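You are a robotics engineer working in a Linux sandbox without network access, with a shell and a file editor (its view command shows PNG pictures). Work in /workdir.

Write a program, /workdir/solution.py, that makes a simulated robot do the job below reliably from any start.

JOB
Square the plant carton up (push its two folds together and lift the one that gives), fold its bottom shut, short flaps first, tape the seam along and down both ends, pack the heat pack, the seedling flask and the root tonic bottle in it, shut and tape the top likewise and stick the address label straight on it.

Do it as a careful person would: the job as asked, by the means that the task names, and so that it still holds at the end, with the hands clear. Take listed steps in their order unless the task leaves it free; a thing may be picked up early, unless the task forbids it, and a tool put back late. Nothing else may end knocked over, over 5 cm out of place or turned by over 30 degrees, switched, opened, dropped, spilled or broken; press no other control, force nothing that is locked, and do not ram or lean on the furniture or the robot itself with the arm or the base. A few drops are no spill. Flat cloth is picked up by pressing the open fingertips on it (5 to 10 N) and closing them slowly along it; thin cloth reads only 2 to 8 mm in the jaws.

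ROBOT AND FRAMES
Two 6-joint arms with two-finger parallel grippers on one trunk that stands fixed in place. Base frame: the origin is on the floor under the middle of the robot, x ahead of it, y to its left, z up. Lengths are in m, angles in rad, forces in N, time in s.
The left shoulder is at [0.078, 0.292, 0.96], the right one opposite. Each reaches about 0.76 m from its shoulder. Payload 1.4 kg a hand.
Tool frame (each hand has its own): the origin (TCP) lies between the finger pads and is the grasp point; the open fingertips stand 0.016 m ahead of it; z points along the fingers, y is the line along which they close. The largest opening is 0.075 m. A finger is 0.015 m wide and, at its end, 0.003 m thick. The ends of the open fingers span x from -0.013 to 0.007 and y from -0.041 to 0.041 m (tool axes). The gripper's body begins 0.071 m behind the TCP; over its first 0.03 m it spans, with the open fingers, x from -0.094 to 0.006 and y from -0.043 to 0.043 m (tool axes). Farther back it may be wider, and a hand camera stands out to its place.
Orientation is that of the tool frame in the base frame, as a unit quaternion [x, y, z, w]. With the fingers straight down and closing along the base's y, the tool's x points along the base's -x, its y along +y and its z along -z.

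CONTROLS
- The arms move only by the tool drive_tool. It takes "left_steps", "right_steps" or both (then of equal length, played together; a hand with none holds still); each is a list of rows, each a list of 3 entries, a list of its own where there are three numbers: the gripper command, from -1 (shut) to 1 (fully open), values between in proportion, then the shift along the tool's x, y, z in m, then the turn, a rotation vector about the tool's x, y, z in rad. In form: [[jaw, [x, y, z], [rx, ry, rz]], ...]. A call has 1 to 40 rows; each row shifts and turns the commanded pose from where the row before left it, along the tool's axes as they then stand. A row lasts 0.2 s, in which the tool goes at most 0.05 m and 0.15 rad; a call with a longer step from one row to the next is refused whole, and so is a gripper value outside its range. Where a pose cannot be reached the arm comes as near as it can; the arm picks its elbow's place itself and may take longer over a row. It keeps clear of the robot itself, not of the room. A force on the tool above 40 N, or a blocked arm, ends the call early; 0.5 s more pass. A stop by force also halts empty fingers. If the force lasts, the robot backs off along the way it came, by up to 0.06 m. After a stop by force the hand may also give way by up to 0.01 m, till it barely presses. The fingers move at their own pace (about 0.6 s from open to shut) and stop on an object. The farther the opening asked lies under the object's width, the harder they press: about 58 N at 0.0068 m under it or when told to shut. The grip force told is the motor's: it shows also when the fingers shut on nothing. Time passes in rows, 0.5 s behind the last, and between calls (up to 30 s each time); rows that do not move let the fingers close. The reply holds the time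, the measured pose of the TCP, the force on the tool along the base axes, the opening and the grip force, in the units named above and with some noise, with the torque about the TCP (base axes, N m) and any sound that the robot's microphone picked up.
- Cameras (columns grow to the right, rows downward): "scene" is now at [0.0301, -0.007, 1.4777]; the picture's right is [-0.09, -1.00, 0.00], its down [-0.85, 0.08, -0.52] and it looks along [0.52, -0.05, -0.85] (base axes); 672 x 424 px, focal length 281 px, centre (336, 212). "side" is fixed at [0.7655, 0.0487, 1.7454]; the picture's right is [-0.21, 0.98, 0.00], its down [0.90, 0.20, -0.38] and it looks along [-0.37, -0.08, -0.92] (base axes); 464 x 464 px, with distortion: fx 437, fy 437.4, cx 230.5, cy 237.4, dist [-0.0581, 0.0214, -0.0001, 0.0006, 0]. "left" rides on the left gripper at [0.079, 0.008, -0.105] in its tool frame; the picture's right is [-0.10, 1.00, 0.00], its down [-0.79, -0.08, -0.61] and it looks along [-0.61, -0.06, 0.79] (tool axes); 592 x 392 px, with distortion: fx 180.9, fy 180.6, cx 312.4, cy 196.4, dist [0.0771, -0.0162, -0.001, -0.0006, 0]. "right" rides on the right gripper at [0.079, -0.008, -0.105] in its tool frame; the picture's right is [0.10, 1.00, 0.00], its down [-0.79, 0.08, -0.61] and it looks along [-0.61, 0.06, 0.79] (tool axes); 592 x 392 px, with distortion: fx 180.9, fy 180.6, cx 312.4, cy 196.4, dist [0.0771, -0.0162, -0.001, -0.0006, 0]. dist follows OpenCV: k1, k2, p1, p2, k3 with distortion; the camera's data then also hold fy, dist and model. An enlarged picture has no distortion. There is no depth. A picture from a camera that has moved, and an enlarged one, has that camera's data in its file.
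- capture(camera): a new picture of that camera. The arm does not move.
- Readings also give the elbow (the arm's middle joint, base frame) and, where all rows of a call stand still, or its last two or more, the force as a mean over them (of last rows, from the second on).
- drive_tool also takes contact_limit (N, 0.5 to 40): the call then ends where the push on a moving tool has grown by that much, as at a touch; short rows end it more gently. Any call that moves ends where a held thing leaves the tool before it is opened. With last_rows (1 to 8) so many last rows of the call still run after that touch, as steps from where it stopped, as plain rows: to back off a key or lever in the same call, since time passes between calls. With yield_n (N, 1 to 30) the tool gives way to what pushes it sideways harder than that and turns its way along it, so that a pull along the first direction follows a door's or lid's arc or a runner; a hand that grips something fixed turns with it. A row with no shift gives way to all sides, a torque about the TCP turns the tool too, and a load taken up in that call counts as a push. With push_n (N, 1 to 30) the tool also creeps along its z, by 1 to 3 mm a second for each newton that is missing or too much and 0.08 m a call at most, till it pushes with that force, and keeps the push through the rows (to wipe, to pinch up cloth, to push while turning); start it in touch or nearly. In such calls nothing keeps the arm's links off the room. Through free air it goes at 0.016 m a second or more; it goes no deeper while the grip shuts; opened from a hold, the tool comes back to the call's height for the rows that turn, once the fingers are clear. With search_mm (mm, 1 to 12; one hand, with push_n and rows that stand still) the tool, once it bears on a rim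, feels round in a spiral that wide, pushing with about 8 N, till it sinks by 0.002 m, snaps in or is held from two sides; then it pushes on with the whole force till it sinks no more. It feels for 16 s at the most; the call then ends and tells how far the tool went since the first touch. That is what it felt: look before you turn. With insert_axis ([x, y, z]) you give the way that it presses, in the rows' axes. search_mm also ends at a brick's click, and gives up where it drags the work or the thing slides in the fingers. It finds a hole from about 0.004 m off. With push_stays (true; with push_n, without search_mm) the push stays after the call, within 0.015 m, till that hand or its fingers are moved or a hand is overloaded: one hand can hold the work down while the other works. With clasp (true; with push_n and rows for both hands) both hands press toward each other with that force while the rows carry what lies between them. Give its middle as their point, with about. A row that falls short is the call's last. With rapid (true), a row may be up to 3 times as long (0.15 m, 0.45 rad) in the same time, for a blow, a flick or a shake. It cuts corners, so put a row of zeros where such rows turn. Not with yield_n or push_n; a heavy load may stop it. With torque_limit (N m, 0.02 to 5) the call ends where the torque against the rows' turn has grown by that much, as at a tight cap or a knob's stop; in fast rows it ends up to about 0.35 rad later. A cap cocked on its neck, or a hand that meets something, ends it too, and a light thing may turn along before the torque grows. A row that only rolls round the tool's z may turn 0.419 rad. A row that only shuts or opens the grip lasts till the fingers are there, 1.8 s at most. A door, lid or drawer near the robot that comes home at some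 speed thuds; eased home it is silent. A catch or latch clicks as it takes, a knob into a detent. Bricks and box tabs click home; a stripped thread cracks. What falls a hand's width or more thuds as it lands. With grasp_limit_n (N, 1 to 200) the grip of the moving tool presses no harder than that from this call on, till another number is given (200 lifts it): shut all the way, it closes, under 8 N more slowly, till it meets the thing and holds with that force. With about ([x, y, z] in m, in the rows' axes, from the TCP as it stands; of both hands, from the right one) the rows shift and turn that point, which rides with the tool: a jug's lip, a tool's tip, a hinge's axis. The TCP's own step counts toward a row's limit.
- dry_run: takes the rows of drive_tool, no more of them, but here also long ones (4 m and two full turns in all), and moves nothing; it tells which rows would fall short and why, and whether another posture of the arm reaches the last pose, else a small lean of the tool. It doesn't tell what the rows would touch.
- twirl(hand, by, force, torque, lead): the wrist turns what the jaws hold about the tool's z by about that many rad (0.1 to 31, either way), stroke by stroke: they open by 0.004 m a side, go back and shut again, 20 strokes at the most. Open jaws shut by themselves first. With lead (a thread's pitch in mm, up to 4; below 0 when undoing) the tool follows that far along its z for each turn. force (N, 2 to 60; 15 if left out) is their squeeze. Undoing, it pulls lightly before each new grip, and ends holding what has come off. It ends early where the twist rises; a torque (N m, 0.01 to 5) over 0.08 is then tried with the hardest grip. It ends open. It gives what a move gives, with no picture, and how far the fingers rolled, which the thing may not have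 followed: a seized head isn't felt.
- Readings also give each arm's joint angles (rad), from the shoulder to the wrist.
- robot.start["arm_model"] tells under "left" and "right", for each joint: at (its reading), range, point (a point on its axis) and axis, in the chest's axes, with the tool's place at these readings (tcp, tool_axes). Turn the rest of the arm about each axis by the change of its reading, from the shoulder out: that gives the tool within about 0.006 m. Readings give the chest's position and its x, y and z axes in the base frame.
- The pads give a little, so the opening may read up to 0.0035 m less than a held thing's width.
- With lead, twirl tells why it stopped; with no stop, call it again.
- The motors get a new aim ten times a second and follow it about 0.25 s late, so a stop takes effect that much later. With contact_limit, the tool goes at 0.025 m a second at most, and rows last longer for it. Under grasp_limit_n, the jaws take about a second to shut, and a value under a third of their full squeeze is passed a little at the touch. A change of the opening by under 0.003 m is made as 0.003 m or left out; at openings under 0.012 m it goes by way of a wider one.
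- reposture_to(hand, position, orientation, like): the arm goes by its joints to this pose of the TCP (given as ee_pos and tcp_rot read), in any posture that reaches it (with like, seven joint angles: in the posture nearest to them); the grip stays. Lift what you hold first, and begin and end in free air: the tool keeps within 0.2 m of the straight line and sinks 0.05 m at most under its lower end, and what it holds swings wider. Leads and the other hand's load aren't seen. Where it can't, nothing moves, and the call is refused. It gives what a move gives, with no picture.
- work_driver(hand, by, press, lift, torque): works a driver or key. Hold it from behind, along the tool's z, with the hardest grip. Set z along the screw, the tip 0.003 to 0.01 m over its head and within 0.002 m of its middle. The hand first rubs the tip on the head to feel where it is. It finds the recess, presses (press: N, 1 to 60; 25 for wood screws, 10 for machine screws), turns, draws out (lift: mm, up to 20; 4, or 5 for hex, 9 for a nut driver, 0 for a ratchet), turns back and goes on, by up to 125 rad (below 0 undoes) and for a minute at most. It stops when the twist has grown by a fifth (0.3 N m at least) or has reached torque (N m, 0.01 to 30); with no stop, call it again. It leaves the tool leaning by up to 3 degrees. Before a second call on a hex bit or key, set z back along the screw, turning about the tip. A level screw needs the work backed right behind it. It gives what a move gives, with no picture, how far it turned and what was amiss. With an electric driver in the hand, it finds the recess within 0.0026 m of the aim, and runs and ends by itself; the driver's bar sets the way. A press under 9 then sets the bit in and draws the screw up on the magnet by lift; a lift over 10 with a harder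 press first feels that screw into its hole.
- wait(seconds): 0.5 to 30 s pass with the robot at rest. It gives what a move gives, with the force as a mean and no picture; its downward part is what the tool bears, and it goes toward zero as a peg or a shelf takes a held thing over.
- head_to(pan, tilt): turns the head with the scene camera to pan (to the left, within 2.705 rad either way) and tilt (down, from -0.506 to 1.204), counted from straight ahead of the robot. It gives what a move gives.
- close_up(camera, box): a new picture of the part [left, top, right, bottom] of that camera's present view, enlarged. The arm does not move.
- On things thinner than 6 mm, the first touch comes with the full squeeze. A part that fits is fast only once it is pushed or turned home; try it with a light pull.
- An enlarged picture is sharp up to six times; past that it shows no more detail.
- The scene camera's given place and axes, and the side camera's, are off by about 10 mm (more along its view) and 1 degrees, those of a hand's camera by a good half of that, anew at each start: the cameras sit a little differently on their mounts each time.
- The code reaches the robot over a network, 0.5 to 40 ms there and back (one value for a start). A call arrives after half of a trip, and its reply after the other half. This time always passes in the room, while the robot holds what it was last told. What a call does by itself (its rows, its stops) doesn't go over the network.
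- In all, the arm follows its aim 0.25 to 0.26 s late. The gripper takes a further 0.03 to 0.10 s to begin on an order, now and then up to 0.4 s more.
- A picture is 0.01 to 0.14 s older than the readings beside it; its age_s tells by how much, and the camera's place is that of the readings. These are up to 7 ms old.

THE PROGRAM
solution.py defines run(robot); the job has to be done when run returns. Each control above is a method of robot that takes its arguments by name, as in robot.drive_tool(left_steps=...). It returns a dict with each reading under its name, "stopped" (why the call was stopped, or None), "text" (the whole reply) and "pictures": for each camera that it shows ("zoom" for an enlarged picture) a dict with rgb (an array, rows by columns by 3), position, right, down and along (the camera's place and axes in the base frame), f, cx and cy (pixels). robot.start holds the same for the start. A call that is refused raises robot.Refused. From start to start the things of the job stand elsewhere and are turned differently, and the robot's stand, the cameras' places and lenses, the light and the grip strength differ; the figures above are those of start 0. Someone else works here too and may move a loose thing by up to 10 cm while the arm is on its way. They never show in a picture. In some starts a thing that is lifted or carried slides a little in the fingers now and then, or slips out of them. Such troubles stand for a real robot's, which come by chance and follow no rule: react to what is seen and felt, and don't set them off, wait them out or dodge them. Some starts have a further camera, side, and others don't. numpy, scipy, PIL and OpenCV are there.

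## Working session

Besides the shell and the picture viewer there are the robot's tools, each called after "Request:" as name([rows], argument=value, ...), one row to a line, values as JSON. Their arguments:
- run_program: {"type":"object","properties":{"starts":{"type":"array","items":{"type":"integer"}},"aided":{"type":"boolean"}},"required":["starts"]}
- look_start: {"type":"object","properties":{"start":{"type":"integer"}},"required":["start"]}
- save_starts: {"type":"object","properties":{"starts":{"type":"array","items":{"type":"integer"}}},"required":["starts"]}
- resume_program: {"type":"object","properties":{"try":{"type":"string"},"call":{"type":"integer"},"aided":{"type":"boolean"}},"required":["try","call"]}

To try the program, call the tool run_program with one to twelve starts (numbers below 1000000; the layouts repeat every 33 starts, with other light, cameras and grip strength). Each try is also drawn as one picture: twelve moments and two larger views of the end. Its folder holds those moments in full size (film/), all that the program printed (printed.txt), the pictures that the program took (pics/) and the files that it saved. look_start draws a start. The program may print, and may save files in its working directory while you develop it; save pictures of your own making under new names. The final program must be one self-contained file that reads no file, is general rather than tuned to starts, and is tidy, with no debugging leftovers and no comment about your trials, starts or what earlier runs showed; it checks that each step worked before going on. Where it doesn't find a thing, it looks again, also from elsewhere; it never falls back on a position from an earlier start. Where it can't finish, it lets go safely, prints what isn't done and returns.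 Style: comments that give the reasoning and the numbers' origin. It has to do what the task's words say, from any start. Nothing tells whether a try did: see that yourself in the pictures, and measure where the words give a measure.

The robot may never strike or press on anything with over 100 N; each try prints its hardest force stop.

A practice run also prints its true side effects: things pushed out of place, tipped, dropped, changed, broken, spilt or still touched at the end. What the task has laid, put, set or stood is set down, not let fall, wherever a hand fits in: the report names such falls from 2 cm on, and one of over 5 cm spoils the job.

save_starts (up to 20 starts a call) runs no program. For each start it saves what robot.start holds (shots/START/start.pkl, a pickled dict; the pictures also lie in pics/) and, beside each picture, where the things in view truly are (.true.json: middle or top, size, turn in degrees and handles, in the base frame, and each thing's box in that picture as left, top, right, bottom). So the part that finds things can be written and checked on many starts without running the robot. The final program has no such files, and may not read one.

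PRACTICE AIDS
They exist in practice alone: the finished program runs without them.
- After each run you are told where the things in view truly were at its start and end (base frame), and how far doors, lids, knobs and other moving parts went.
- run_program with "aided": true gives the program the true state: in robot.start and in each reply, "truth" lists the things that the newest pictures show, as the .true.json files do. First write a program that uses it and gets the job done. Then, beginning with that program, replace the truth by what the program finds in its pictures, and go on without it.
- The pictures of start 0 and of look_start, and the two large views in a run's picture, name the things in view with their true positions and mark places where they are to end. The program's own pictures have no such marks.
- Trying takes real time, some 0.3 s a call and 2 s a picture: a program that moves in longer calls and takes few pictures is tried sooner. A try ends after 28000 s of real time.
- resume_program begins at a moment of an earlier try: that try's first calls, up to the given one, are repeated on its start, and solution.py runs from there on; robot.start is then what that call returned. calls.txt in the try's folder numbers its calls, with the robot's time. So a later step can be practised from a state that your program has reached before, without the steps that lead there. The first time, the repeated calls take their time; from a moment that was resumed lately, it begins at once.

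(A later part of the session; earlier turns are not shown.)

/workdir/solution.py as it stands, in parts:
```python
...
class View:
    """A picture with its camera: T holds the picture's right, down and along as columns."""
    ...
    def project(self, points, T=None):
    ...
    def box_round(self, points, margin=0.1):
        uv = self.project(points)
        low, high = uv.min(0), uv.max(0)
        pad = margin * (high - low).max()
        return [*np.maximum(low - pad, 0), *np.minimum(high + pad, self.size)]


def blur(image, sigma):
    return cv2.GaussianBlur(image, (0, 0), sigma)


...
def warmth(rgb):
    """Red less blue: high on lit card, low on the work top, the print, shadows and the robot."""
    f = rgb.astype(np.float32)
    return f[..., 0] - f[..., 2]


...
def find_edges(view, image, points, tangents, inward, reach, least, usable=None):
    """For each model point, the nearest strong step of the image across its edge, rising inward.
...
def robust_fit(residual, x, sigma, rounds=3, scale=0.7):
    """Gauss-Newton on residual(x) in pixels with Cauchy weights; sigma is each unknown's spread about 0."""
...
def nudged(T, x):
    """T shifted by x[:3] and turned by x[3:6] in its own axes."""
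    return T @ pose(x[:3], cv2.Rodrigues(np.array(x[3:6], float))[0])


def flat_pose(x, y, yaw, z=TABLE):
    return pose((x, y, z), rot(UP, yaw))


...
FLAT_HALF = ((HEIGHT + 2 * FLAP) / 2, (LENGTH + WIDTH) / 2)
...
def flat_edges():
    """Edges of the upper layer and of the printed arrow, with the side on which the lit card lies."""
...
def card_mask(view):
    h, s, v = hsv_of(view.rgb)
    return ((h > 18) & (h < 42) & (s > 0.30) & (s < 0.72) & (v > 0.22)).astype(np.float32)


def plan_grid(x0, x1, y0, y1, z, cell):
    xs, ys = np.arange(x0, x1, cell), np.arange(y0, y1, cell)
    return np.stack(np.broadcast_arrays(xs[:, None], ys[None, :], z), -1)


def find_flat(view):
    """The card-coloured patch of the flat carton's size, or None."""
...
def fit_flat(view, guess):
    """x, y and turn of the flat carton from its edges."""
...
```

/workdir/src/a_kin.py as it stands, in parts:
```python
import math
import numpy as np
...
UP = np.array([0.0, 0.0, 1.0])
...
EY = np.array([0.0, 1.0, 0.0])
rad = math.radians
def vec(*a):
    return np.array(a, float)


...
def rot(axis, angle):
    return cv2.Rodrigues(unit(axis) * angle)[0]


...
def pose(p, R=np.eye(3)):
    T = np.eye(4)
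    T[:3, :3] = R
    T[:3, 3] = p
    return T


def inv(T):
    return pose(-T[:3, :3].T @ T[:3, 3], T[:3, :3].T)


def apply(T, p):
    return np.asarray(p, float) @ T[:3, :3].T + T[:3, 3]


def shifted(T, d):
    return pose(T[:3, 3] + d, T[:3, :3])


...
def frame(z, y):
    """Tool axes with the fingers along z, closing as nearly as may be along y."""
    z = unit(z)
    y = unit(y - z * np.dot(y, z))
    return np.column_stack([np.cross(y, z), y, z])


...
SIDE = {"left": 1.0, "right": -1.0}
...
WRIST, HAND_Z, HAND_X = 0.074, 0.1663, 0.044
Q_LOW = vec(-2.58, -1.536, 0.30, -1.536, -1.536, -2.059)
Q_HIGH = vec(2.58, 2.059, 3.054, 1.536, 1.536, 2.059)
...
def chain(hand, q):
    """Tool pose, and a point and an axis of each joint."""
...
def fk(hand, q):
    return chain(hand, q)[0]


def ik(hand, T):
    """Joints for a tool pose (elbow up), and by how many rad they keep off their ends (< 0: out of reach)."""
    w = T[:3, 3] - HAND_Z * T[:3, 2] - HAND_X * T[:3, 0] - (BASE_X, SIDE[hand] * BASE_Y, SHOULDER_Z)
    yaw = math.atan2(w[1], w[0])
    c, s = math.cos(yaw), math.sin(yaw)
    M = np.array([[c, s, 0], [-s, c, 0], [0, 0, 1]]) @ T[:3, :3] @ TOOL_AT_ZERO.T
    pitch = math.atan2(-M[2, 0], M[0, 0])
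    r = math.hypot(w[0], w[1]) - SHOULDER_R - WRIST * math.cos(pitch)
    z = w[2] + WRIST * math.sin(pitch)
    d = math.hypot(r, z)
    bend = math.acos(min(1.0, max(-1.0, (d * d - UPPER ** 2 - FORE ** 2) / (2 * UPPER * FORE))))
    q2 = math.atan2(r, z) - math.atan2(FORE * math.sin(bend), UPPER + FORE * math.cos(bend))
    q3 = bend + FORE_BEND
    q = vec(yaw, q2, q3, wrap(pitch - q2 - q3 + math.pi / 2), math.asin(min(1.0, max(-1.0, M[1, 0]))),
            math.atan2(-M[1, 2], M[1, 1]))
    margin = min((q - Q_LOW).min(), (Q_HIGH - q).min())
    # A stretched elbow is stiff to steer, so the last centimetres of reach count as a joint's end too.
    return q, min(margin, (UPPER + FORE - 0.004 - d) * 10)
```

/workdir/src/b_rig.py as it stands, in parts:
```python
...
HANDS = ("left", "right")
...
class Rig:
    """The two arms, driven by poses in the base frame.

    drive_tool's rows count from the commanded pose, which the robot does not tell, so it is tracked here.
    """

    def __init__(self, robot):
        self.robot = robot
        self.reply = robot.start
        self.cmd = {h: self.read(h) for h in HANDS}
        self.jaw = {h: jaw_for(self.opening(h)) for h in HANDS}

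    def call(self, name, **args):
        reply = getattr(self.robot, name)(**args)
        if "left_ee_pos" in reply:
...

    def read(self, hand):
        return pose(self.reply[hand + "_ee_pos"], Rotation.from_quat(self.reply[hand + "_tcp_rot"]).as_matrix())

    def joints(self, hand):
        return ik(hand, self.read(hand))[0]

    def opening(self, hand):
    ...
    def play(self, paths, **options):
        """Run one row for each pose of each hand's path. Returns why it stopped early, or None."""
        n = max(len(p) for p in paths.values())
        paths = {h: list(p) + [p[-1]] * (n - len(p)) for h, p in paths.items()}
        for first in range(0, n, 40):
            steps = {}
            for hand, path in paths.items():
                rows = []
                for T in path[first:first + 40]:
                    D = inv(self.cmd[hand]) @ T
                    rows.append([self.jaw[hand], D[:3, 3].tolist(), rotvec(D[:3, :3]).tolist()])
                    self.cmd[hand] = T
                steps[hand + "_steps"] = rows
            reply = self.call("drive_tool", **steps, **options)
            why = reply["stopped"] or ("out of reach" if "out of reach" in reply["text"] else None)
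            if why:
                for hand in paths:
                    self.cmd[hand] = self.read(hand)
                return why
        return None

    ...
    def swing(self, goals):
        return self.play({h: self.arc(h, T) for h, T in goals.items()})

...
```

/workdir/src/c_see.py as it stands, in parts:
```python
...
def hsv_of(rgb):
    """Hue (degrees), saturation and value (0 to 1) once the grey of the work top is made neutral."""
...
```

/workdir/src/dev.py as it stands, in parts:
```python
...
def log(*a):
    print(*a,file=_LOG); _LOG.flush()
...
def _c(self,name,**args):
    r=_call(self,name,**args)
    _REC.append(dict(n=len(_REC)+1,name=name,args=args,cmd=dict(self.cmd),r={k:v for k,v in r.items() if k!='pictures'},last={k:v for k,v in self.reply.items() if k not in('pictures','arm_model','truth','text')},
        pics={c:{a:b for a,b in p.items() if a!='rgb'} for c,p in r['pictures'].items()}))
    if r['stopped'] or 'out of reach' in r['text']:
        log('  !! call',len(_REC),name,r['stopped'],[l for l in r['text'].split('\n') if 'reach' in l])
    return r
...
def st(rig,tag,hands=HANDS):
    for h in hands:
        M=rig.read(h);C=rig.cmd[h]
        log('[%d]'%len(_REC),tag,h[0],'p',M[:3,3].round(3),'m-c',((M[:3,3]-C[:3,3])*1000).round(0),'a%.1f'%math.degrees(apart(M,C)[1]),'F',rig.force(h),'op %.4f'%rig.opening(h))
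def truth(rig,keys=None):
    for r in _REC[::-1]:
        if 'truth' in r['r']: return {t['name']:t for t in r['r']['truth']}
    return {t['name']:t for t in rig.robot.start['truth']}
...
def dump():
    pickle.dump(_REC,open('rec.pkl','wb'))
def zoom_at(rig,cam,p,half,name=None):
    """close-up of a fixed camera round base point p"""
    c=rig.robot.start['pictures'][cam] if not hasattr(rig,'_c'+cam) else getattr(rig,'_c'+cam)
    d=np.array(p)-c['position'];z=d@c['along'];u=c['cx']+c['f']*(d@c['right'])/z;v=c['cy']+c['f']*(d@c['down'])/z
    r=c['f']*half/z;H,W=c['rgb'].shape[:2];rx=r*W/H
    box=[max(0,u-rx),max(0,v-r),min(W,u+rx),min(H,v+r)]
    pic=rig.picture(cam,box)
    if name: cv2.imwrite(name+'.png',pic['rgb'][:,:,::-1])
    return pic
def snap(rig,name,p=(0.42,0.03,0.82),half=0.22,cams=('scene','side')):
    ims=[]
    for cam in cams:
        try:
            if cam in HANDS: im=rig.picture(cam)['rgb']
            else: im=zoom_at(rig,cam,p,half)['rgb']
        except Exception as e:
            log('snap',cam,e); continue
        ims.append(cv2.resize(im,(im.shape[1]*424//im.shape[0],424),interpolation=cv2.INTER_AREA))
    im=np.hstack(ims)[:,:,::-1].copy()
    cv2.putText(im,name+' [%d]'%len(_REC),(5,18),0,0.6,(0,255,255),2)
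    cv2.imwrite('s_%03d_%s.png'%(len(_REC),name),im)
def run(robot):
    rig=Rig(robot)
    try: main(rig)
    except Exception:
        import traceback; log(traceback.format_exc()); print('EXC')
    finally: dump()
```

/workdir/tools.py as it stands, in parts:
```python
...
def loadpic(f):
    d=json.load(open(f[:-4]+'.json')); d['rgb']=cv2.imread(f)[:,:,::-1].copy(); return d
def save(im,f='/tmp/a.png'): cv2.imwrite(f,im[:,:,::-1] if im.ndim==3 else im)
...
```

```bash
cd /workdir; python3 - <<'E'
import re
s=open('src/b_rig.py').read()
s=s.replace('''    drive_tool's rows count from the commanded pose, which the robot does not tell, so it is tracked here.
    """
''','''    drive_tool's rows count from the commanded pose, which the robot does not tell, so it is tracked here.
    All poses are true ones: the motors' readings differ from them by the joints' zero offsets (see calibrate).
    """
''')
s=s.replace('''        self.reply = robot.start
        self.cmd''','''        self.reply = robot.start
        self.offset = {h: np.zeros(6) for h in HANDS}
        self.cmd''')
s=s.replace('''    def read(self, hand):
        return pose(self.reply[hand + "_ee_pos"], Rotation.from_quat(self.reply[hand + "_tcp_rot"]).as_matrix())

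    def joints(self, hand):
        return ik(hand, self.read(hand))[0]
''','''    def motor_pose(self, hand):
        return pose(self.reply[hand + "_ee_pos"], Rotation.from_quat(self.reply[hand + "_tcp_rot"]).as_matrix())

    def to_motor(self, hand, T):
        return fk(hand, ik(hand, T)[0] - self.offset[hand])

    def from_motor(self, hand, T):
        return fk(hand, ik(hand, T)[0] + self.offset[hand])

    def read(self, hand):
        return self.from_motor(hand, self.motor_pose(hand))

    def set_offset(self, hand, offset):
        told = self.to_motor(hand, self.cmd[hand])
        self.offset[hand] = offset
        self.cmd[hand] = self.from_motor(hand, told)

    def margin(self, hand, T):
        return ik(hand, T, self.offset[hand])[1]
''')
s=s.replace('''                    D = inv(self.cmd[hand]) @ T
''','''                    D = inv(self.to_motor(hand, self.cmd[hand])) @ self.to_motor(hand, T)
''')
open('src/b_rig.py','w').write(s)
s=open('src/a_kin.py').read()
s=s.replace("def ik(hand, T):","def ik(hand, T, offset=0.0):").replace("min((q - Q_LOW).min(), (Q_HIGH - q).min())","min((q - offset - Q_LOW).min(), (Q_HIGH - q + offset).min())")
s=s.replace("Q_LOW = vec(-2.58, -1.536, 0.30,","Q_LOW = vec(-2.58, -1.536, 0.035,")
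open('src/a_kin.py','w').write(s)
E
cat > src/e_cal.py <<'E'

# --------------------------------------------------------------- calibration
# The hands truly lie some degrees from where the motors read them, and the cameras sit askew on their
# mounts. The flat carton is a large target of known size, so a few looks at it from each hand give every
# joint's zero offset, the cameras' mounts and the carton's place, all in one frame.

PARK = {h: fk(h, vec(SIDE[h] * 0.9, 0.1, 1.6, 1.2, 0, 0)) for h in HANDS}      # high and out at the sides
HAND_CAMERA = vec(0.079, 0.0, -0.105)


class Eyes:
    """Pictures with their cameras' corrected places."""

    def __init__(self, rig):
        self.rig = rig
        self.fix = {"scene": np.eye(4)}     # scene: a correction in the base frame, as the head keeps still
        self.wide = {}                      # each camera's last whole view, without its picture's pixels
        self.mount = {}                     # hand: the true camera pose in the true tool frame

    def placed(self, camera, picture):
        view = View(picture)
        if camera == "scene":
            view.T = self.fix["scene"] @ view.T
        else:
            told = inv(self.rig.motor_pose(camera)) @ view.T
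            view.T = self.rig.read(camera) @ self.fix.get(camera, np.eye(4)) @ told
        return view

    def look(self, camera="scene"):
        picture = self.rig.picture(camera)
        self.wide[camera] = View(picture)
        if camera != "scene":
            self.mount[camera] = inv(self.rig.motor_pose(camera)) @ self.wide[camera].T
        return self.placed(camera, picture)

    def lens(self, camera):
        """The camera's whole view as it now stands, to aim with; it holds no new picture."""
        view = copy.copy(self.wide[camera])
        if camera == "scene":
            view.T = self.fix["scene"] @ view.T
        else:
            view.T = self.rig.read(camera) @ self.fix.get(camera, np.eye(4)) @ self.mount[camera]
        return view

    def close(self, points, camera="scene", margin=0.1):
        """An enlarged picture of these points, or None if they are out of view."""
        box = self.lens(camera).box_round(points, margin)
        if min(box[2] - box[0], box[3] - box[1]) < 12:
            return None
        return self.placed(camera, self.rig.picture(camera, box))


def corners(C, half, z0=0.0, z1=None):
    return apply(C, [(a * half[0], b * half[1], z) for a in (-1, 1) for b in (-1, 1)
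                     for z in ([z0] if z1 is None else [z0, z1])])


def calibration_poses(hand, C, count):
    """Hand poses that look at the carton from well above the things, as unlike in their joints as may be."""
    rng, poses = np.random.default_rng(0), []
    for _ in range(20000):
        camera = C[:3, 3] + rng.uniform((-0.25, -0.25, 0.24), (0.05, 0.25, 0.40))
        sight = C[:3, 3] + rng.normal(0, 0.03, 3) * (1, 1, 0) - camera
        R = frame(sight, rot(UP, rng.uniform(-2, 2)) @ EY) @ rot(EY, rng.uniform(0.1, 0.3))
        T = pose(camera - R @ HAND_CAMERA, R)
        q, margin = ik(hand, T)
        if margin > 0.12 and T[2, 3] > 0.90 and T[0, 3] > 0.25 and SIDE[hand] * T[1, 3] > -0.15 and q[2] < 2.4:
            poses.append((T, q))
            if len(poses) == 200:
                break
    chosen = [poses[0]]
    while len(chosen) < count:
        chosen.append(max(poses, key=lambda a: min(np.linalg.norm((a[1] - b[1]) * (2, 1.5, 1.5, 1, 1.5, 0.6))
                                                   for b in chosen)))
    return [T for T, _ in sorted(chosen, key=lambda a: a[1][5])]


def not_fingers(view):
    dark = cv2.morphologyEx((view.rgb.max(2) < 0.45 * np.percentile(view.rgb.max(2), 70)).astype(np.uint8),
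                            cv2.MORPH_OPEN, np.ones((7, 7)))
    return 1 - cv2.dilate(dark, np.ones((9, 9)))


def sight_flat(view, C):
    """Turn the camera until the carton's patch, then its edges, fit. Returns the edge points found."""
    grid = plan_grid(-0.17, 0.17, -0.22, 0.22, 0.01, 0.012).reshape(-1, 3)
    inside = np.where(np.all(np.abs(grid[:, :2]) < FLAT_HALF, 1), 1.0, -1.0)
    grid, free, T0 = apply(C, grid), not_fingers(view), view.T
    patch = blur((2 * card_mask(view) - 1) * free, 2)

    def score(x):
        uv = view.project(grid, nudged(T0, x)).astype(np.float32)
        return cv2.remap(patch, uv[None, :, 0], uv[None, :, 1], cv2.INTER_LINEAR)[0] @ inside

    x = np.zeros(6)
    for step in (0.04, 0.02, 0.01, 0.005):
        for _ in range(8):
            x = max([x] + [x + s * step * e for e in np.diag((0, 0, 0.2, 1, 1, 1))[2:] for s in (-1, 1)], key=score)
    points, tangents, inward = flat_edges()
    P, image = apply(C, points), blur(warmth(view.rgb), 0.6)
    for reach in (8, 5, 3, 2):
        view.T = nudged(T0, x)
        ok, found, normal = find_edges(view, image, P, tangents @ C[:3, :3].T, inward @ C[:3, :3].T, reach, 6, free)
        x = robust_fit(lambda x: np.sum((view.project(P, nudged(T0, x)) - found) * normal, 1)[ok],
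                       x, [0.03] * 3 + [0.1] * 3, scale=reach / 6)
    return points[ok], found[ok], normal[ok]


def solve_offsets(sightings, guess, x):
    """x: the carton's place (3), then for each hand its joint offsets (6) and its camera's mount error (6)."""
    def residuals(x):
        C, out = flat_pose(*(guess + x[:3])), []
        for hand, q, mount, view, points, found, normal in sightings:
            own = x[3:15] if hand == "left" else x[15:27]
            T = nudged(fk(hand, q + own[:6]) @ mount, own[6:])
            out.append(np.sum((view.project(apply(C, points), T) - found) * normal, 1))
        return out

    # Spreads as the robot's description gives them; a picture's points err together, hence the factor 1/5.
    sigma = np.r_[0.03, 0.03, 0.03, ([0.02, 0.02, 0.02, 0.04, 0.04, 0.04] + [0.005] * 3 + [0.008] * 3) * 2] / 5
    for scale in (8, 3, 1, 0.6):
        x = robust_fit(lambda x: np.concatenate(residuals(x)), x, sigma * scale / 0.6, 2, scale)
    return x, [np.median(np.abs(r)) for r in residuals(x)]


def see_flat(eyes):
    guess = find_flat(eyes.look())
    if guess is None:
        return None, None
    view = eyes.close(corners(flat_pose(*guess), FLAT_HALF), margin=0.06)
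    return fit_flat(view, guess), view


def calibrate(rig, eyes):
    """Returns whether the offsets could be found."""
    guess, scene = see_flat(eyes)
    if guess is None:
        return False
    sightings, x = [], np.zeros(27)
    for hand in HANDS:
        for T in calibration_poses(hand, flat_pose(*guess), 9):
            rig.swing({hand: T})
            view = eyes.look(hand)
            seen = sight_flat(view, flat_pose(*guess))
            if len(seen[0]) > 50:
                sightings.append((hand, ik(hand, rig.motor_pose(hand))[0], eyes.mount[hand], view, *seen))
        rig.swing({hand: PARK[hand]})
    after, _ = see_flat(eyes)
    if after is None or np.abs(after - guess).max() > 0.003 or not sightings:
        return False                        # the carton was moved meanwhile
    x, errors = solve_offsets(sightings, guess, x)
    sightings = [s for s, e in zip(sightings, errors) if e < 1.5]
    if min(sum(s[0] == h for s in sightings) for h in HANDS) < 6:
        return False
    x, errors = solve_offsets(sightings, guess, x)
    note("calibration", x, np.round(errors, 1))
    for hand, own in zip(HANDS, (x[3:15], x[15:27])):
        rig.set_offset(hand, own[:6])
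        eyes.fix[hand] = nudged(eyes.mount[hand], own[6:]) @ inv(eyes.mount[hand])

    # The scene camera: the edges it saw of the carton must fall where the hands found them.
    points, tangents, inward = flat_edges()
    seen, C, T0 = flat_pose(*guess), flat_pose(*(guess + x[:3])), scene.T
    ok, found, normal = find_edges(scene, blur(warmth(scene.rgb), 0.8), apply(seen, points),
                                   tangents @ seen[:3, :3].T, inward @ seen[:3, :3].T, 5, 8)
    y = np.zeros(6)
    for scale in (20, 5, 1):
        y = robust_fit(lambda y: np.sum((scene.project(apply(C, points), nudged(T0, y)) - found) * normal, 1)[ok],
                       y, vec(0.006, 0.006, 0.01, 0.012, 0.012, 0.012) * scale / 4, 2, scale)
    note("scene", y, guess + x[:3])
    eyes.fix["scene"] = nudged(T0, y) @ inv(T0) @ eyes.fix["scene"]
    return True

E
sed -i 's/^import math$/import copy\nimport math/' src/a_kin.py
python3 - <<'E'
s=open('/workdir/src/dev.py').read()
s=s.replace("_REC=[]\n","_REC=[]\n_N0=0\n_STATE=None\ndef ncall(): return _N0+len(_REC)\n")
s=s.replace("n=len(_REC)+1","n=ncall()+1").replace("%len(_REC)","%ncall()").replace("(len(_REC),name)","(ncall(),name)").replace("call',len(_REC)","call',ncall()")
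s=s[:s.index("def run(robot):")]+'''def note(*a): log('[%d]'%ncall(),*a)
class W: pass
def ckpt(w,name):
    robot,reply=w.rig.robot,w.rig.reply
    w.rig.robot=None; w.rig.reply=None
    def plain(o):
        if isinstance(o,(Rig,Eyes,View)) or type(o).__name__ in _PLAIN: return ('@',type(o).__name__,{k:(None if k=='rgb' else 'RIG' if k=='rig' and o is not w else 'EYES' if k=='eyes' and o is not w else plain(v)) for k,v in o.__dict__.items()})
        if isinstance(o,dict): return {k:plain(v) for k,v in o.items()}
        if isinstance(o,list): return [plain(v) for v in o]
        return o
    pickle.dump((ncall(),{k:plain(v) for k,v in w.__dict__.items()},{k:v for k,v in reply.items() if k not in('pictures','arm_model')}),open('ck_%s.pkl'%name,'wb'))
    w.rig.robot,w.rig.reply=robot,reply
    log('CKPT',name,ncall())
_PLAIN=('Carton','Gun','Thing','Room')
def run(robot):
    global _N0
    w=Job.__new__(Job) if 'Job' in globals() else W()
    if _STATE:
        _N0,d,reply=pickle.loads(_STATE); later=[]
        def back(o):
            if isinstance(o,tuple) and len(o)==3 and isinstance(o[0],str) and o[0]=='@':
                c=globals()[o[1]];x=c.__new__(c);x.__dict__.update({k:back(v) for k,v in o[2].items()});later.append(x);return x
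            if isinstance(o,dict): return {k:back(v) for k,v in o.items()}
            if isinstance(o,list): return [back(v) for v in o]
            return o
        w.__dict__.update(back(d))
        for x in later:
            if isinstance(x.__dict__.get('rig'),str): x.rig=w.rig
            if isinstance(x.__dict__.get('eyes'),str): x.eyes=w.eyes
        w.rig.robot=robot; w.rig.reply=robot.start if 'left_ee_pos' in robot.start else reply
    elif 'Job' in globals(): w.__init__(robot)
    else:
        w.rig=Rig(robot); w.eyes=Eyes(w.rig)
    global _W; _W=w
    try: main(w)
    except Exception:
        import traceback; log(traceback.format_exc()); print('EXC',traceback.format_exc()[-200:])
    finally: dump()
'''
a=s.index("def zoom_at");b=s.index("def snap")
s=s[:a]+'''def zoom_at(rig,cam,p,half,name=None):
    if cam not in _W.eyes.wide: _W.eyes.wide[cam]=View(rig.picture(cam))
    v=_W.eyes.wide[cam] if cam=='side' else _W.eyes.lens(cam)
    u=v.project(np.array(p));r=v.f[0]*half/apply(inv(v.T),p)[2];rx=r*v.size[0]/v.size[1]
    pic=rig.picture(cam,[max(0,u[0]-rx),max(0,u[1]-r),min(v.size[0],u[0]+rx),min(v.size[1],u[1]+r)])
    if name: cv2.imwrite(name+'.png',pic['rgb'][:,:,::-1])
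    return pic
'''+s[b:]
open('/workdir/src/dev.py','w').write(s)
E
cat > mk <<'E'
#!/usr/bin/env python3
# usage: mk exp/file.py [RUN ckpt]  -> dev solution.py (optionally with the state of a checkpoint)
import sys,glob,pickle,os
os.chdir('/workdir')
s=''.join(open(f).read() for f in sorted(glob.glob('src/[a-y]_*.py')))+open('src/dev.py').read()
if len(sys.argv)>2:
    d=glob.glob('runs/%03d_*'%int(sys.argv[2]))[0];b=open(d+'/ck_%s.pkl'%sys.argv[3],'rb').read()
    s+='_STATE=%r\n'%b; print('resume try',d,'call',pickle.loads(b)[0])
s+=open(sys.argv[1]).read()
compile(s,'solution.py','exec');open('solution.py','w').write(s)
E
cat >> tools.py <<'E'
def note(*a): print(*a)
E
cat > exp/e4.py <<'E'
def main(w):
    rig,eyes=w.rig,w.eyes
    rig.swing(PARK)
    log(calibrate(rig,eyes))
    w.flat,_=see_flat(eyes); log(w.flat)
    t=truth(rig)['plant carton back wall']
    yaw=math.atan2(-t['axis'][1],-t['axis'][0]);log('true',apply(flat_pose(*t['centre'][:2],yaw),(0,0.075,0)),yaw)
    for h in HANDS:
        rig.swing({h:pose((0.38,0.15*SIDE[h],0.9),frame(-UP,EY))})
        eyes.look(h)
        tips=apply(rig.read(h),[(x,y,0.016) for x in(-0.013,0.007) for y in(-0.039,0.039)])
        for cam in (h,'scene'):
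            v=eyes.close(tips,cam,0.2);im=v.rgb.copy()
            for p in v.project(tips): cv2.circle(im,tuple(int(round(a)) for a in p),3,(255,0,0),1)
            cv2.imwrite('tip_%s_%s.png'%(h,cam),im[:,:,::-1])
    rig.swing(PARK)
    ckpt(w,'cal')
E
./mk exp/e4.py
```

```text
(no output)
```

Request:
run_program(starts=[29,17], aided=true)

```text
start 29: the program ran to its end; ended at 61 s after 45 calls; force stops 0; side effects: none; picture: runs/008_start29/film.png
truly, at the start (base frame, m): plant carton middle [0.476, 0.07, 0.742], turned -90.0 degrees; heat pack middle [0.578, 0.255, 0.751], turned -3.0 degrees; plant carton inside top [0.426, 0.07, 0.818], turned -90.0 degrees; seedling flask middle [0.473, 0.247, 0.779], turned 43.0 degrees; root tonic bottle middle [0.648, 0.157, 0.781], turned 104.0 degrees; address label middle [0.513, -0.31, 0.815], turned -90.0 degrees; plant carton back bottom flap middle [0.382, -0.08, 0.751], turned to 0.0 degrees (shut 90.0, open 0.0); plant carton left bottom flap middle [0.386, 0.105, 0.748], turned to 0.0 degrees (shut 90.0, open 0.0); plant carton front bottom flap middle [0.382, 0.07, 0.742], turned to 0.0 degrees (shut 90.0, open 0.0); plant carton left wall middle [0.476, 0.105, 0.748], turned to 2.0 degrees (shut 90.0, open 0.0); green tape gun middle [0.507, 0.379, 0.769], turned 2.0 degrees; plant carton back wall middle [0.476, -0.08, 0.751], turned to 178.0 degrees (shut 90.0, open 0.0); plant carton left top flap middle [0.566, 0.105, 0.748], turned to 0.0 degrees (shut 90.0, open 0.0); plant carton front top flap middle [0.57, 0.07, 0.742], turned to 0.0 degrees (shut 90.0, open 0.0); plant carton back top flap middle [0.57, -0.08, 0.751], turned to 0.0 degrees (shut 90.0, open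 0.0); label feeder middle [0.539, -0.31, 0.777], turned -90.0 degrees
truly, at the end (base frame, m): plant carton middle [0.476, 0.07, 0.742], turned -90.0 degrees; heat pack middle [0.578, 0.255, 0.751], turned -3.0 degrees; plant carton inside top [0.426, 0.07, 0.818], turned -90.0 degrees; seedling flask middle [0.473, 0.247, 0.779], turned 43.0 degrees; root tonic bottle middle [0.648, 0.157, 0.781], turned 104.0 degrees; address label middle [0.513, -0.31, 0.815], turned -90.0 degrees; pot deck middle [0.518, -0.595, 0.754], turned -2.0 degrees; green tape gun middle [0.507, 0.379, 0.769], turned 2.0 degrees; parts block middle [0.408, -0.82, 0.748], turned -90.0 degrees; level float middle [0.408, -0.863, 0.789], turned -90.0 degrees
truly, parts that move: plant carton back bottom flap turns from 90 (shut) to 0 (open) degrees: 0 at the start, 0 to 0 on the way, 0 at the end; plant carton left bottom flap turns from 90 (shut) to 0 (open) degrees: 0 at the start, 0 to 0 on the way, 0 at the end; plant carton front bottom flap turns from 90 (shut) to 0 (open) degrees: 0 at the start, 0 to 0 on the way, 0 at the end; plant carton left wall turns from 90 (shut) to 0 (open) degrees: 2 at the start, 2 to 2 on the way, 2 at the end; plant carton back wall turns from 90 (shut) to 0 (open) degrees: 178 at the start, 178 to 178 on the way, 178 at the end; plant carton left top flap turns from 90 (shut) to 0 (open) degrees: 0 at the start, 0 to 0 on the way, 0 at the end; plant carton front top flap turns from 90 (shut) to 0 (open) degrees: 0 at the start, 0 to 0 on the way, 0 at the end; plant carton back top flap turns from 90 (shut) to 0 (open) degrees: 0 at the start, 0 to 0 on the way, 0 at the end
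EXC  run
    try: main(w)
         ~~~~^^^
  File "solution.py", line 751, in main
    t=truth(rig)['plant carton back wall']
      ~~~~~~~~~~^^^^^^^^^^^^^^^^^^^^^^^^^^
KeyError: 'plant carton back wall'

start 17: the program ran to its end; ended at 4 s after 3 calls; force stops 0; side effects: none; picture: runs/008_start17/film.png
truly, at the start (base frame, m): plant carton middle [0.467, 0.049, 0.742], turned -86.0 degrees; heat pack middle [0.593, 0.217, 0.751], turned 60.0 degrees; plant carton inside top [0.418, 0.046, 0.818], turned -86.0 degrees; seedling flask middle [0.442, 0.234, 0.779], turned 173.0 degrees; root tonic bottle middle [0.711, 0.214, 0.781], turned 143.0 degrees; address label middle [0.585, -0.263, 0.815], turned -128.0 degrees; plant carton back bottom flap middle [0.383, -0.106, 0.751], turned to 0.0 degrees (shut 90.0, open 0.0); plant carton front bottom flap middle [0.374, 0.044, 0.742], turned to 0.0 degrees (shut 90.0, open 0.0); plant carton left bottom flap middle [0.375, 0.079, 0.748], turned to 0.0 degrees (shut 90.0, open 0.0); plant carton back wall middle [0.477, -0.1, 0.751], turned to 178.0 degrees (shut 90.0, open 0.0); plant carton left wall middle [0.465, 0.085, 0.748], turned to 2.0 degrees (shut 90.0, open 0.0); plant carton back top flap middle [0.57, -0.094, 0.751], turned to 0.0 degrees (shut 90.0, open 0.0); plant carton front top flap middle [0.561, 0.055, 0.742], turned to 0.0 degrees (shut 90.0, open 0.0); plant carton left top flap middle [0.555, 0.09, 0.748], turned to 0.0 degrees (shut 90.0, open 0.0); green tape gun middle [0.517, 0.37, 0.769], turned 1.0 degrees
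truly, at the end (base frame, m): plant carton middle [0.467, 0.049, 0.742], turned -86.0 degrees; heat pack middle [0.593, 0.217, 0.751], turned 60.0 degrees; plant carton inside top [0.418, 0.046, 0.818], turned -86.0 degrees; seedling flask middle [0.442, 0.234, 0.779], turned 173.0 degrees; root tonic bottle middle [0.711, 0.214, 0.781], turned 143.0 degrees; address label middle [0.585, -0.263, 0.815], turned -128.0 degrees; pot deck middle [0.518, -0.595, 0.754], turned -2.0 degrees; parts block middle [0.408, -0.82, 0.748], turned -90.0 degrees; level float middle [0.408, -0.863, 0.789], turned -90.0 degrees; green tape gun middle [0.517, 0.37, 0.769], turned 1.0 degrees
truly, parts that move: plant carton back bottom flap turns from 90 (shut) to 0 (open) degrees: 0 at the start, 0 to 0 on the way, 0 at the end; plant carton front bottom flap turns from 90 (shut) to 0 (open) degrees: 0 at the start, 0 to 0 on the way, 0 at the end; plant carton left bottom flap turns from 90 (shut) to 0 (open) degrees: 0 at the start, 0 to 0 on the way, 0 at the end; plant carton back wall turns from 90 (shut) to 0 (open) degrees: 178 at the start, 178 to 178 on the way, 178 at the end; plant carton left wall turns from 90 (shut) to 0 (open) degrees: 2 at the start, 2 to 2 on the way, 2 at the end; plant carton back top flap turns from 90 (shut) to 0 (open) degrees: 0 at the start, 0 to 0 on the way, 0 at the end; plant carton front top flap turns from 90 (shut) to 0 (open) degrees: 0 at the start, 0 to 0 on the way, 0 at the end; plant carton left top flap turns from 90 (shut) to 0 (open) degrees: 0 at the start, 0 to 0 on the way, 0 at the end
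EXC  run
    try: main(w)
         ~~~~^^^
  File "solution.py", line 751, in main
    t=truth(rig)['plant carton back wall']
      ~~~~~~~~~~^^^^^^^^^^^^^^^^^^^^^^^^^^
KeyError: 'plant carton back wall'
```

```bash
cd /workdir; for d in $(./last 2); do echo $d; cat $d/log.txt; done; ./mont 4 400 $(for d in $(./last 2); do ls $d/tip*; done)
```

```text
/workdir/runs/008_start17
False
None
Traceback (most recent call last):
  File "solution.py", line 742, in run
    try: main(w)
         ~~~~^^^
  File "solution.py", line 751, in main
    t=truth(rig)['plant carton back wall']
      ~~~~~~~~~~^^^^^^^^^^^^^^^^^^^^^^^^^^
KeyError: 'plant carton back wall'

/workdir/runs/008_start29
[43] calibration [ 0.0167  0.017   0.0432  0.0263 -0.0054  0.0072  0.0194  0.0601  0.0276  0.0019 -0.0041 -0.0046  0.0077  0.0035  0.0035  0.0276 -0.0041 -0.0078 -0.0679  0.0305 -0.0042
  0.0018 -0.0002 -0.0029  0.0036  0.0034  0.0015] [0.3 0.3 0.6 0.3 0.2 0.1 0.1 0.2 0.5 0.3 0.3 0.8 0.4 0.5 0.3 0.3 0.6 0.3]
[43] scene [-0.0007 -0.0071  0.0115  0.0079 -0.0204 -0.0324] [0.482  0.0133 0.042 ]
True
[0.4823 0.0132 0.0372]
Traceback (most recent call last):
  File "solution.py", line 742, in run
    try: main(w)
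         ~~~~^^^
  File "solution.py", line 751, in main
    t=truth(rig)['plant carton back wall']
      ~~~~~~~~~~^^^^^^^^^^^^^^^^^^^^^^^^^^
KeyError: 'plant carton back wall'

ls: cannot access '/workdir/runs/008_start17/tip*': No such file or directory
ls: cannot access '/workdir/runs/008_start29/tip*': No such file or directory
Traceback (most recent call last):
  File "/workdir/./mont", line 7, in <module>
    H=max(i.shape[0] for i in ims);rows=(len(ims)+cols-1)//cols
ValueError: max() iterable argument is empty
```

View /tmp/a.png

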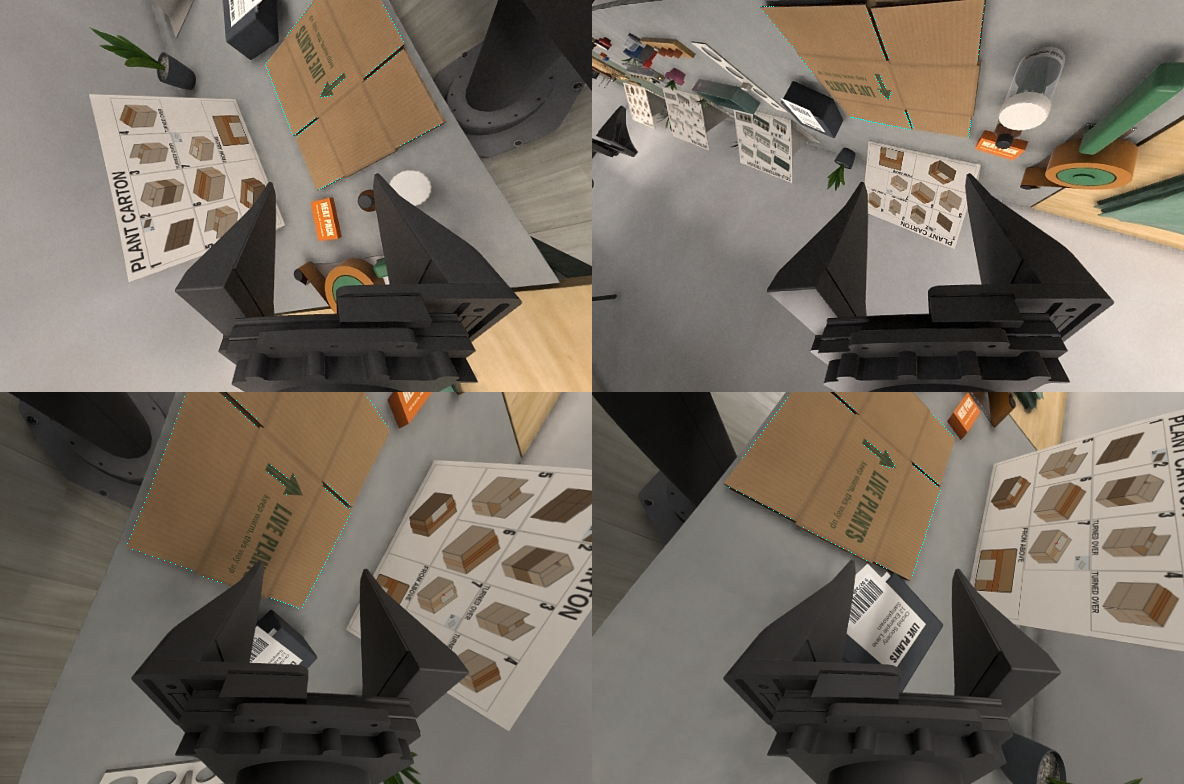

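```bash
cd /workdir; cat >> tools.py <<'E'
def rundir(n,start=None): return glob.glob('/workdir/runs/%03d_start%s'%(n,'*' if start is None else start))[0]
def recpics(R):
    """records of a run with their pictures attached"""
    rec=pickle.load(open(R+'/rec.pkl','rb'));fs=sorted((f for f in glob.glob(R+'/pics/*.png') if not os.path.basename(f).startswith('000')),key=lambda f:int(os.path.basename(f).split('_')[0]))
    rs=[r for r in rec if r['pics']];fs=fs[len(fs)-len(rs):]
    for r,f in zip(rs,fs): r['file']=f
    return rs
def mpose(r,h): return pose(r['last'][h+'_ee_pos'],Rotation.from_quat(r['last'][h+'_tcp_rot']).as_matrix())
def truth0(start):
    th={}
    for f in glob.glob(f'/workdir/shots/{start}/pics/*.true.json'):
        for t in json.load(open(f))['things']: th[t['name']]=t
    return th
def true_flat(start):
    t=truth0(start)['plant carton inside'];yaw=rad(t['yaw']+90)
    return vec(*apply(flat_pose(*t['top'][:2],yaw),(0.0495,-0.075,0))[:2],yaw)
E
cat > /tmp/cal5.py <<'E'
exec(open('/workdir/tools.py').read())
def grav(h,q):
    T,P,A=chain(h,q)
    ms=[(1.2,(P[1]+P[2])/2,1),(1.0,(P[2]+P[3])/2,2),(0.4,(P[3]+P[4])/2,3),(0.35,P[4],4),(0.7,apply(T,(-0.035,0,-0.09)),5)]
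    return np.array([sum(np.cross(c-P[j],-9.81*m*UP)@A[j] for m,c,k in ms if k>=j) for j in range(6)])
for n,start in eval(sys.argv[1]):
  g=true_flat(start);C=flat_pose(*g);print(start,g)
  S=[]
  for r in recpics(rundir(n,start)):
    if r['name']=='capture' and r['args']['camera'] in HANDS:
        h=r['args']['camera'];v=View(loadpic(r['file']));M=mpose(r,h);mount=inv(M)@v.T
        s=sight_flat(v,C)
        if len(s[0])>50: S.append((h,ik(h,M)[0],mount,v,*s))
  for hand in HANDS:
    D=[s for s in S if s[0]==hand];G=[grav(hand,s[1]) for s in D]
    for base,gr in ((0,0),(0.01,0),(0,0.03),(0.01,0.03)):
        def res(x): return np.concatenate([np.sum((s[3].project(apply(C,s[4]),nudged(shifted(fk(hand,s[1]+x[:6]+x[15:21]*g_),x[12:15])@s[2],x[6:12]))-s[5])*s[6],1) for s,g_ in zip(D,G)])
        x=np.zeros(21);sig=np.r_[[.04]*6,[.005]*3,[.008]*3,[base+1e-6]*3,[gr+1e-6]*6]/5
        for sc in (8,3,1,.6,.6): x=robust_fit(res,x,sig*sc/.6,2,sc)
        print(hand[0],len(D),'med %.2f'%np.median(abs(res(x))),'dq',np.degrees(x[:6]).round(1),'mnt',(x[6:9]*1e3).round(0),np.degrees(x[9:12]).round(1),'base',(x[12:15]*1e3).round(0),np.degrees(x[15:]).round(1))
E
python3 /tmp/cal5.py "[(8,29),(7,20)]"; python3 - <<'E'
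exec(open('/workdir/tools.py').read())
v=View(loadpic(recpics(rundir(8,17))[0]['file']))
save(np.hstack([v.rgb,np.dstack([card_mask(v)*255]*3).astype(np.uint8)]))
h,s,vv=hsv_of(v.rgb);p=v.project(vec(0.4,0,0.75)).astype(int);print(h[p[1],p[0]],s[p[1],p[0]],vv[p[1],p[0]])
E
```

```text
29 [ 0.4755 -0.005   0.    ]
l 9 med 0.34 dq [-0.6 -0.8  0.8  0.5  3.4  1.8] mnt [ 1. -6. -1.] [0.7 0.2 0.3] base [ 0. -0.  0.] [ 0. -0.  0.  0. -0.  0.]
l 9 med 0.25 dq [-1.  -0.   0.6  0.8  3.5  1.6] mnt [ 2. -4. -5.] [0.4 0.2 0.2] base [ 6. -0.  3.] [ 0.  0.  0.  0. -0.  0.]
l 9 med 0.22 dq [-0.7 -0.3 -0.3  0.6  3.6  1.7] mnt [ 1. -5. -2.] [0.6 0.2 0.2] base [ 0. -0.  0.] [ 0.   0.   0.1  0.2 -0.7 -0.2]
l 9 med 0.21 dq [-0.9 -0.9  0.2  0.8  3.6  1.6] mnt [ 2. -3. -5.] [0.5 0.2 0.2] base [ 6. -2.  1.] [ 0.   0.1  0.1  0.4 -0.  -0.1]
r 9 med 0.80 dq [ 0.3  0.7 -0.1 -3.3  1.8  0.5] mnt [  1.   5. -15.] [-0.2  0.2  0.2] base [-0. -0.  0.] [ 0.  0. -0. -0.  0.  0.]
r 9 med 0.25 dq [-0.6  0.3  0.5 -5.2  1.8 -0.1] mnt [ 2. -1. -3.] [0.1 0.1 0. ] base [-18.  -3.   9.] [ 0.  0.  0. -0.  0.  0.]
r 9 med 0.37 dq [ 0.1 -3.3  0.8 -4.8  2.   0.5] mnt [  1.   6. -11.] [-0.   0.1  0.1] base [-0. -0. -0.] [ 0.   0.2  0.4 -0.7  0.5  0.3]
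r 9 med 0.21 dq [-0.5 -1.2  0.7 -5.2  1.8 -0. ] mnt [ 2.  1. -5.] [0.1 0.1 0. ] base [-14.  -1.   6.] [ 0.   0.1  0.2 -0.1  0.2  0.2]
20 [ 0.3915 -0.012   0.    ]
l 24 med 0.43 dq [-0.   0.6 -0.2 -0.7  0.8  0.5] mnt [-6. -3.  4.] [-0.4 -0.5 -0.2] base [0. 0. 0.] [ 0.  0. -0. -0. -0.  0.]
l 24 med 0.37 dq [-0.4  0.7  0.4 -1.4  0.8  0.3] mnt [-7. -3.  5.] [-0.4 -0.3 -0.1] base [3. 3. 4.] [ 0.  0.  0.  0. -0.  0.]
l 24 med 0.40 dq [ 0.   0.2 -0.1 -1.1  0.8  0.5] mnt [-7. -1.  4.] [-0.2 -0.3 -0. ] base [ 0. -0.  0.] [ 0.   0.   0.1  0.  -0.5 -0.2]
l 24 med 0.33 dq [-0.3 -0.2  0.2 -1.5  0.8  0.5] mnt [-7. -2.  5.] [-0.2 -0.3 -0.1] base [4. 0. 4.] [ 0.   0.1  0.1  0.2  0.3 -0.3]
r 24 med 0.63 dq [-1.  -0.2  0.1  1.1  0.6 -1.5] mnt [ 1. -1.  8.] [ 0.  -0.1 -0.2] base [0. 0. 0.] [ 0. -0.  0.  0. -0. -0.]
r 24 med 0.36 dq [-0.   0.1  0.9  0.6  0.6 -0.9] mnt [-0.  3.  5.] [ 0.1 -0.2 -0.2] base [10. -3.  2.] [ 0. -0.  0.  0. -0.  0.]
r 24 med 0.49 dq [-1.   0.8 -0.6  0.6  0.4 -1.4] mnt [1. 1. 6.] [-0.  -0.1 -0.2] base [0. 0. 0.] [ 0.  -0.1  0.2 -0.6 -1.5  0.4]
r 24 med 0.33 dq [-0.  -0.1  0.8  0.4  0.6 -0.8] mnt [-0.  3.  5.] [ 0.1 -0.1 -0.2] base [10. -2.  3.] [0.  0.  0.  0.2 0.  0.3]
33.051754 0.3870302 0.5519324
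```

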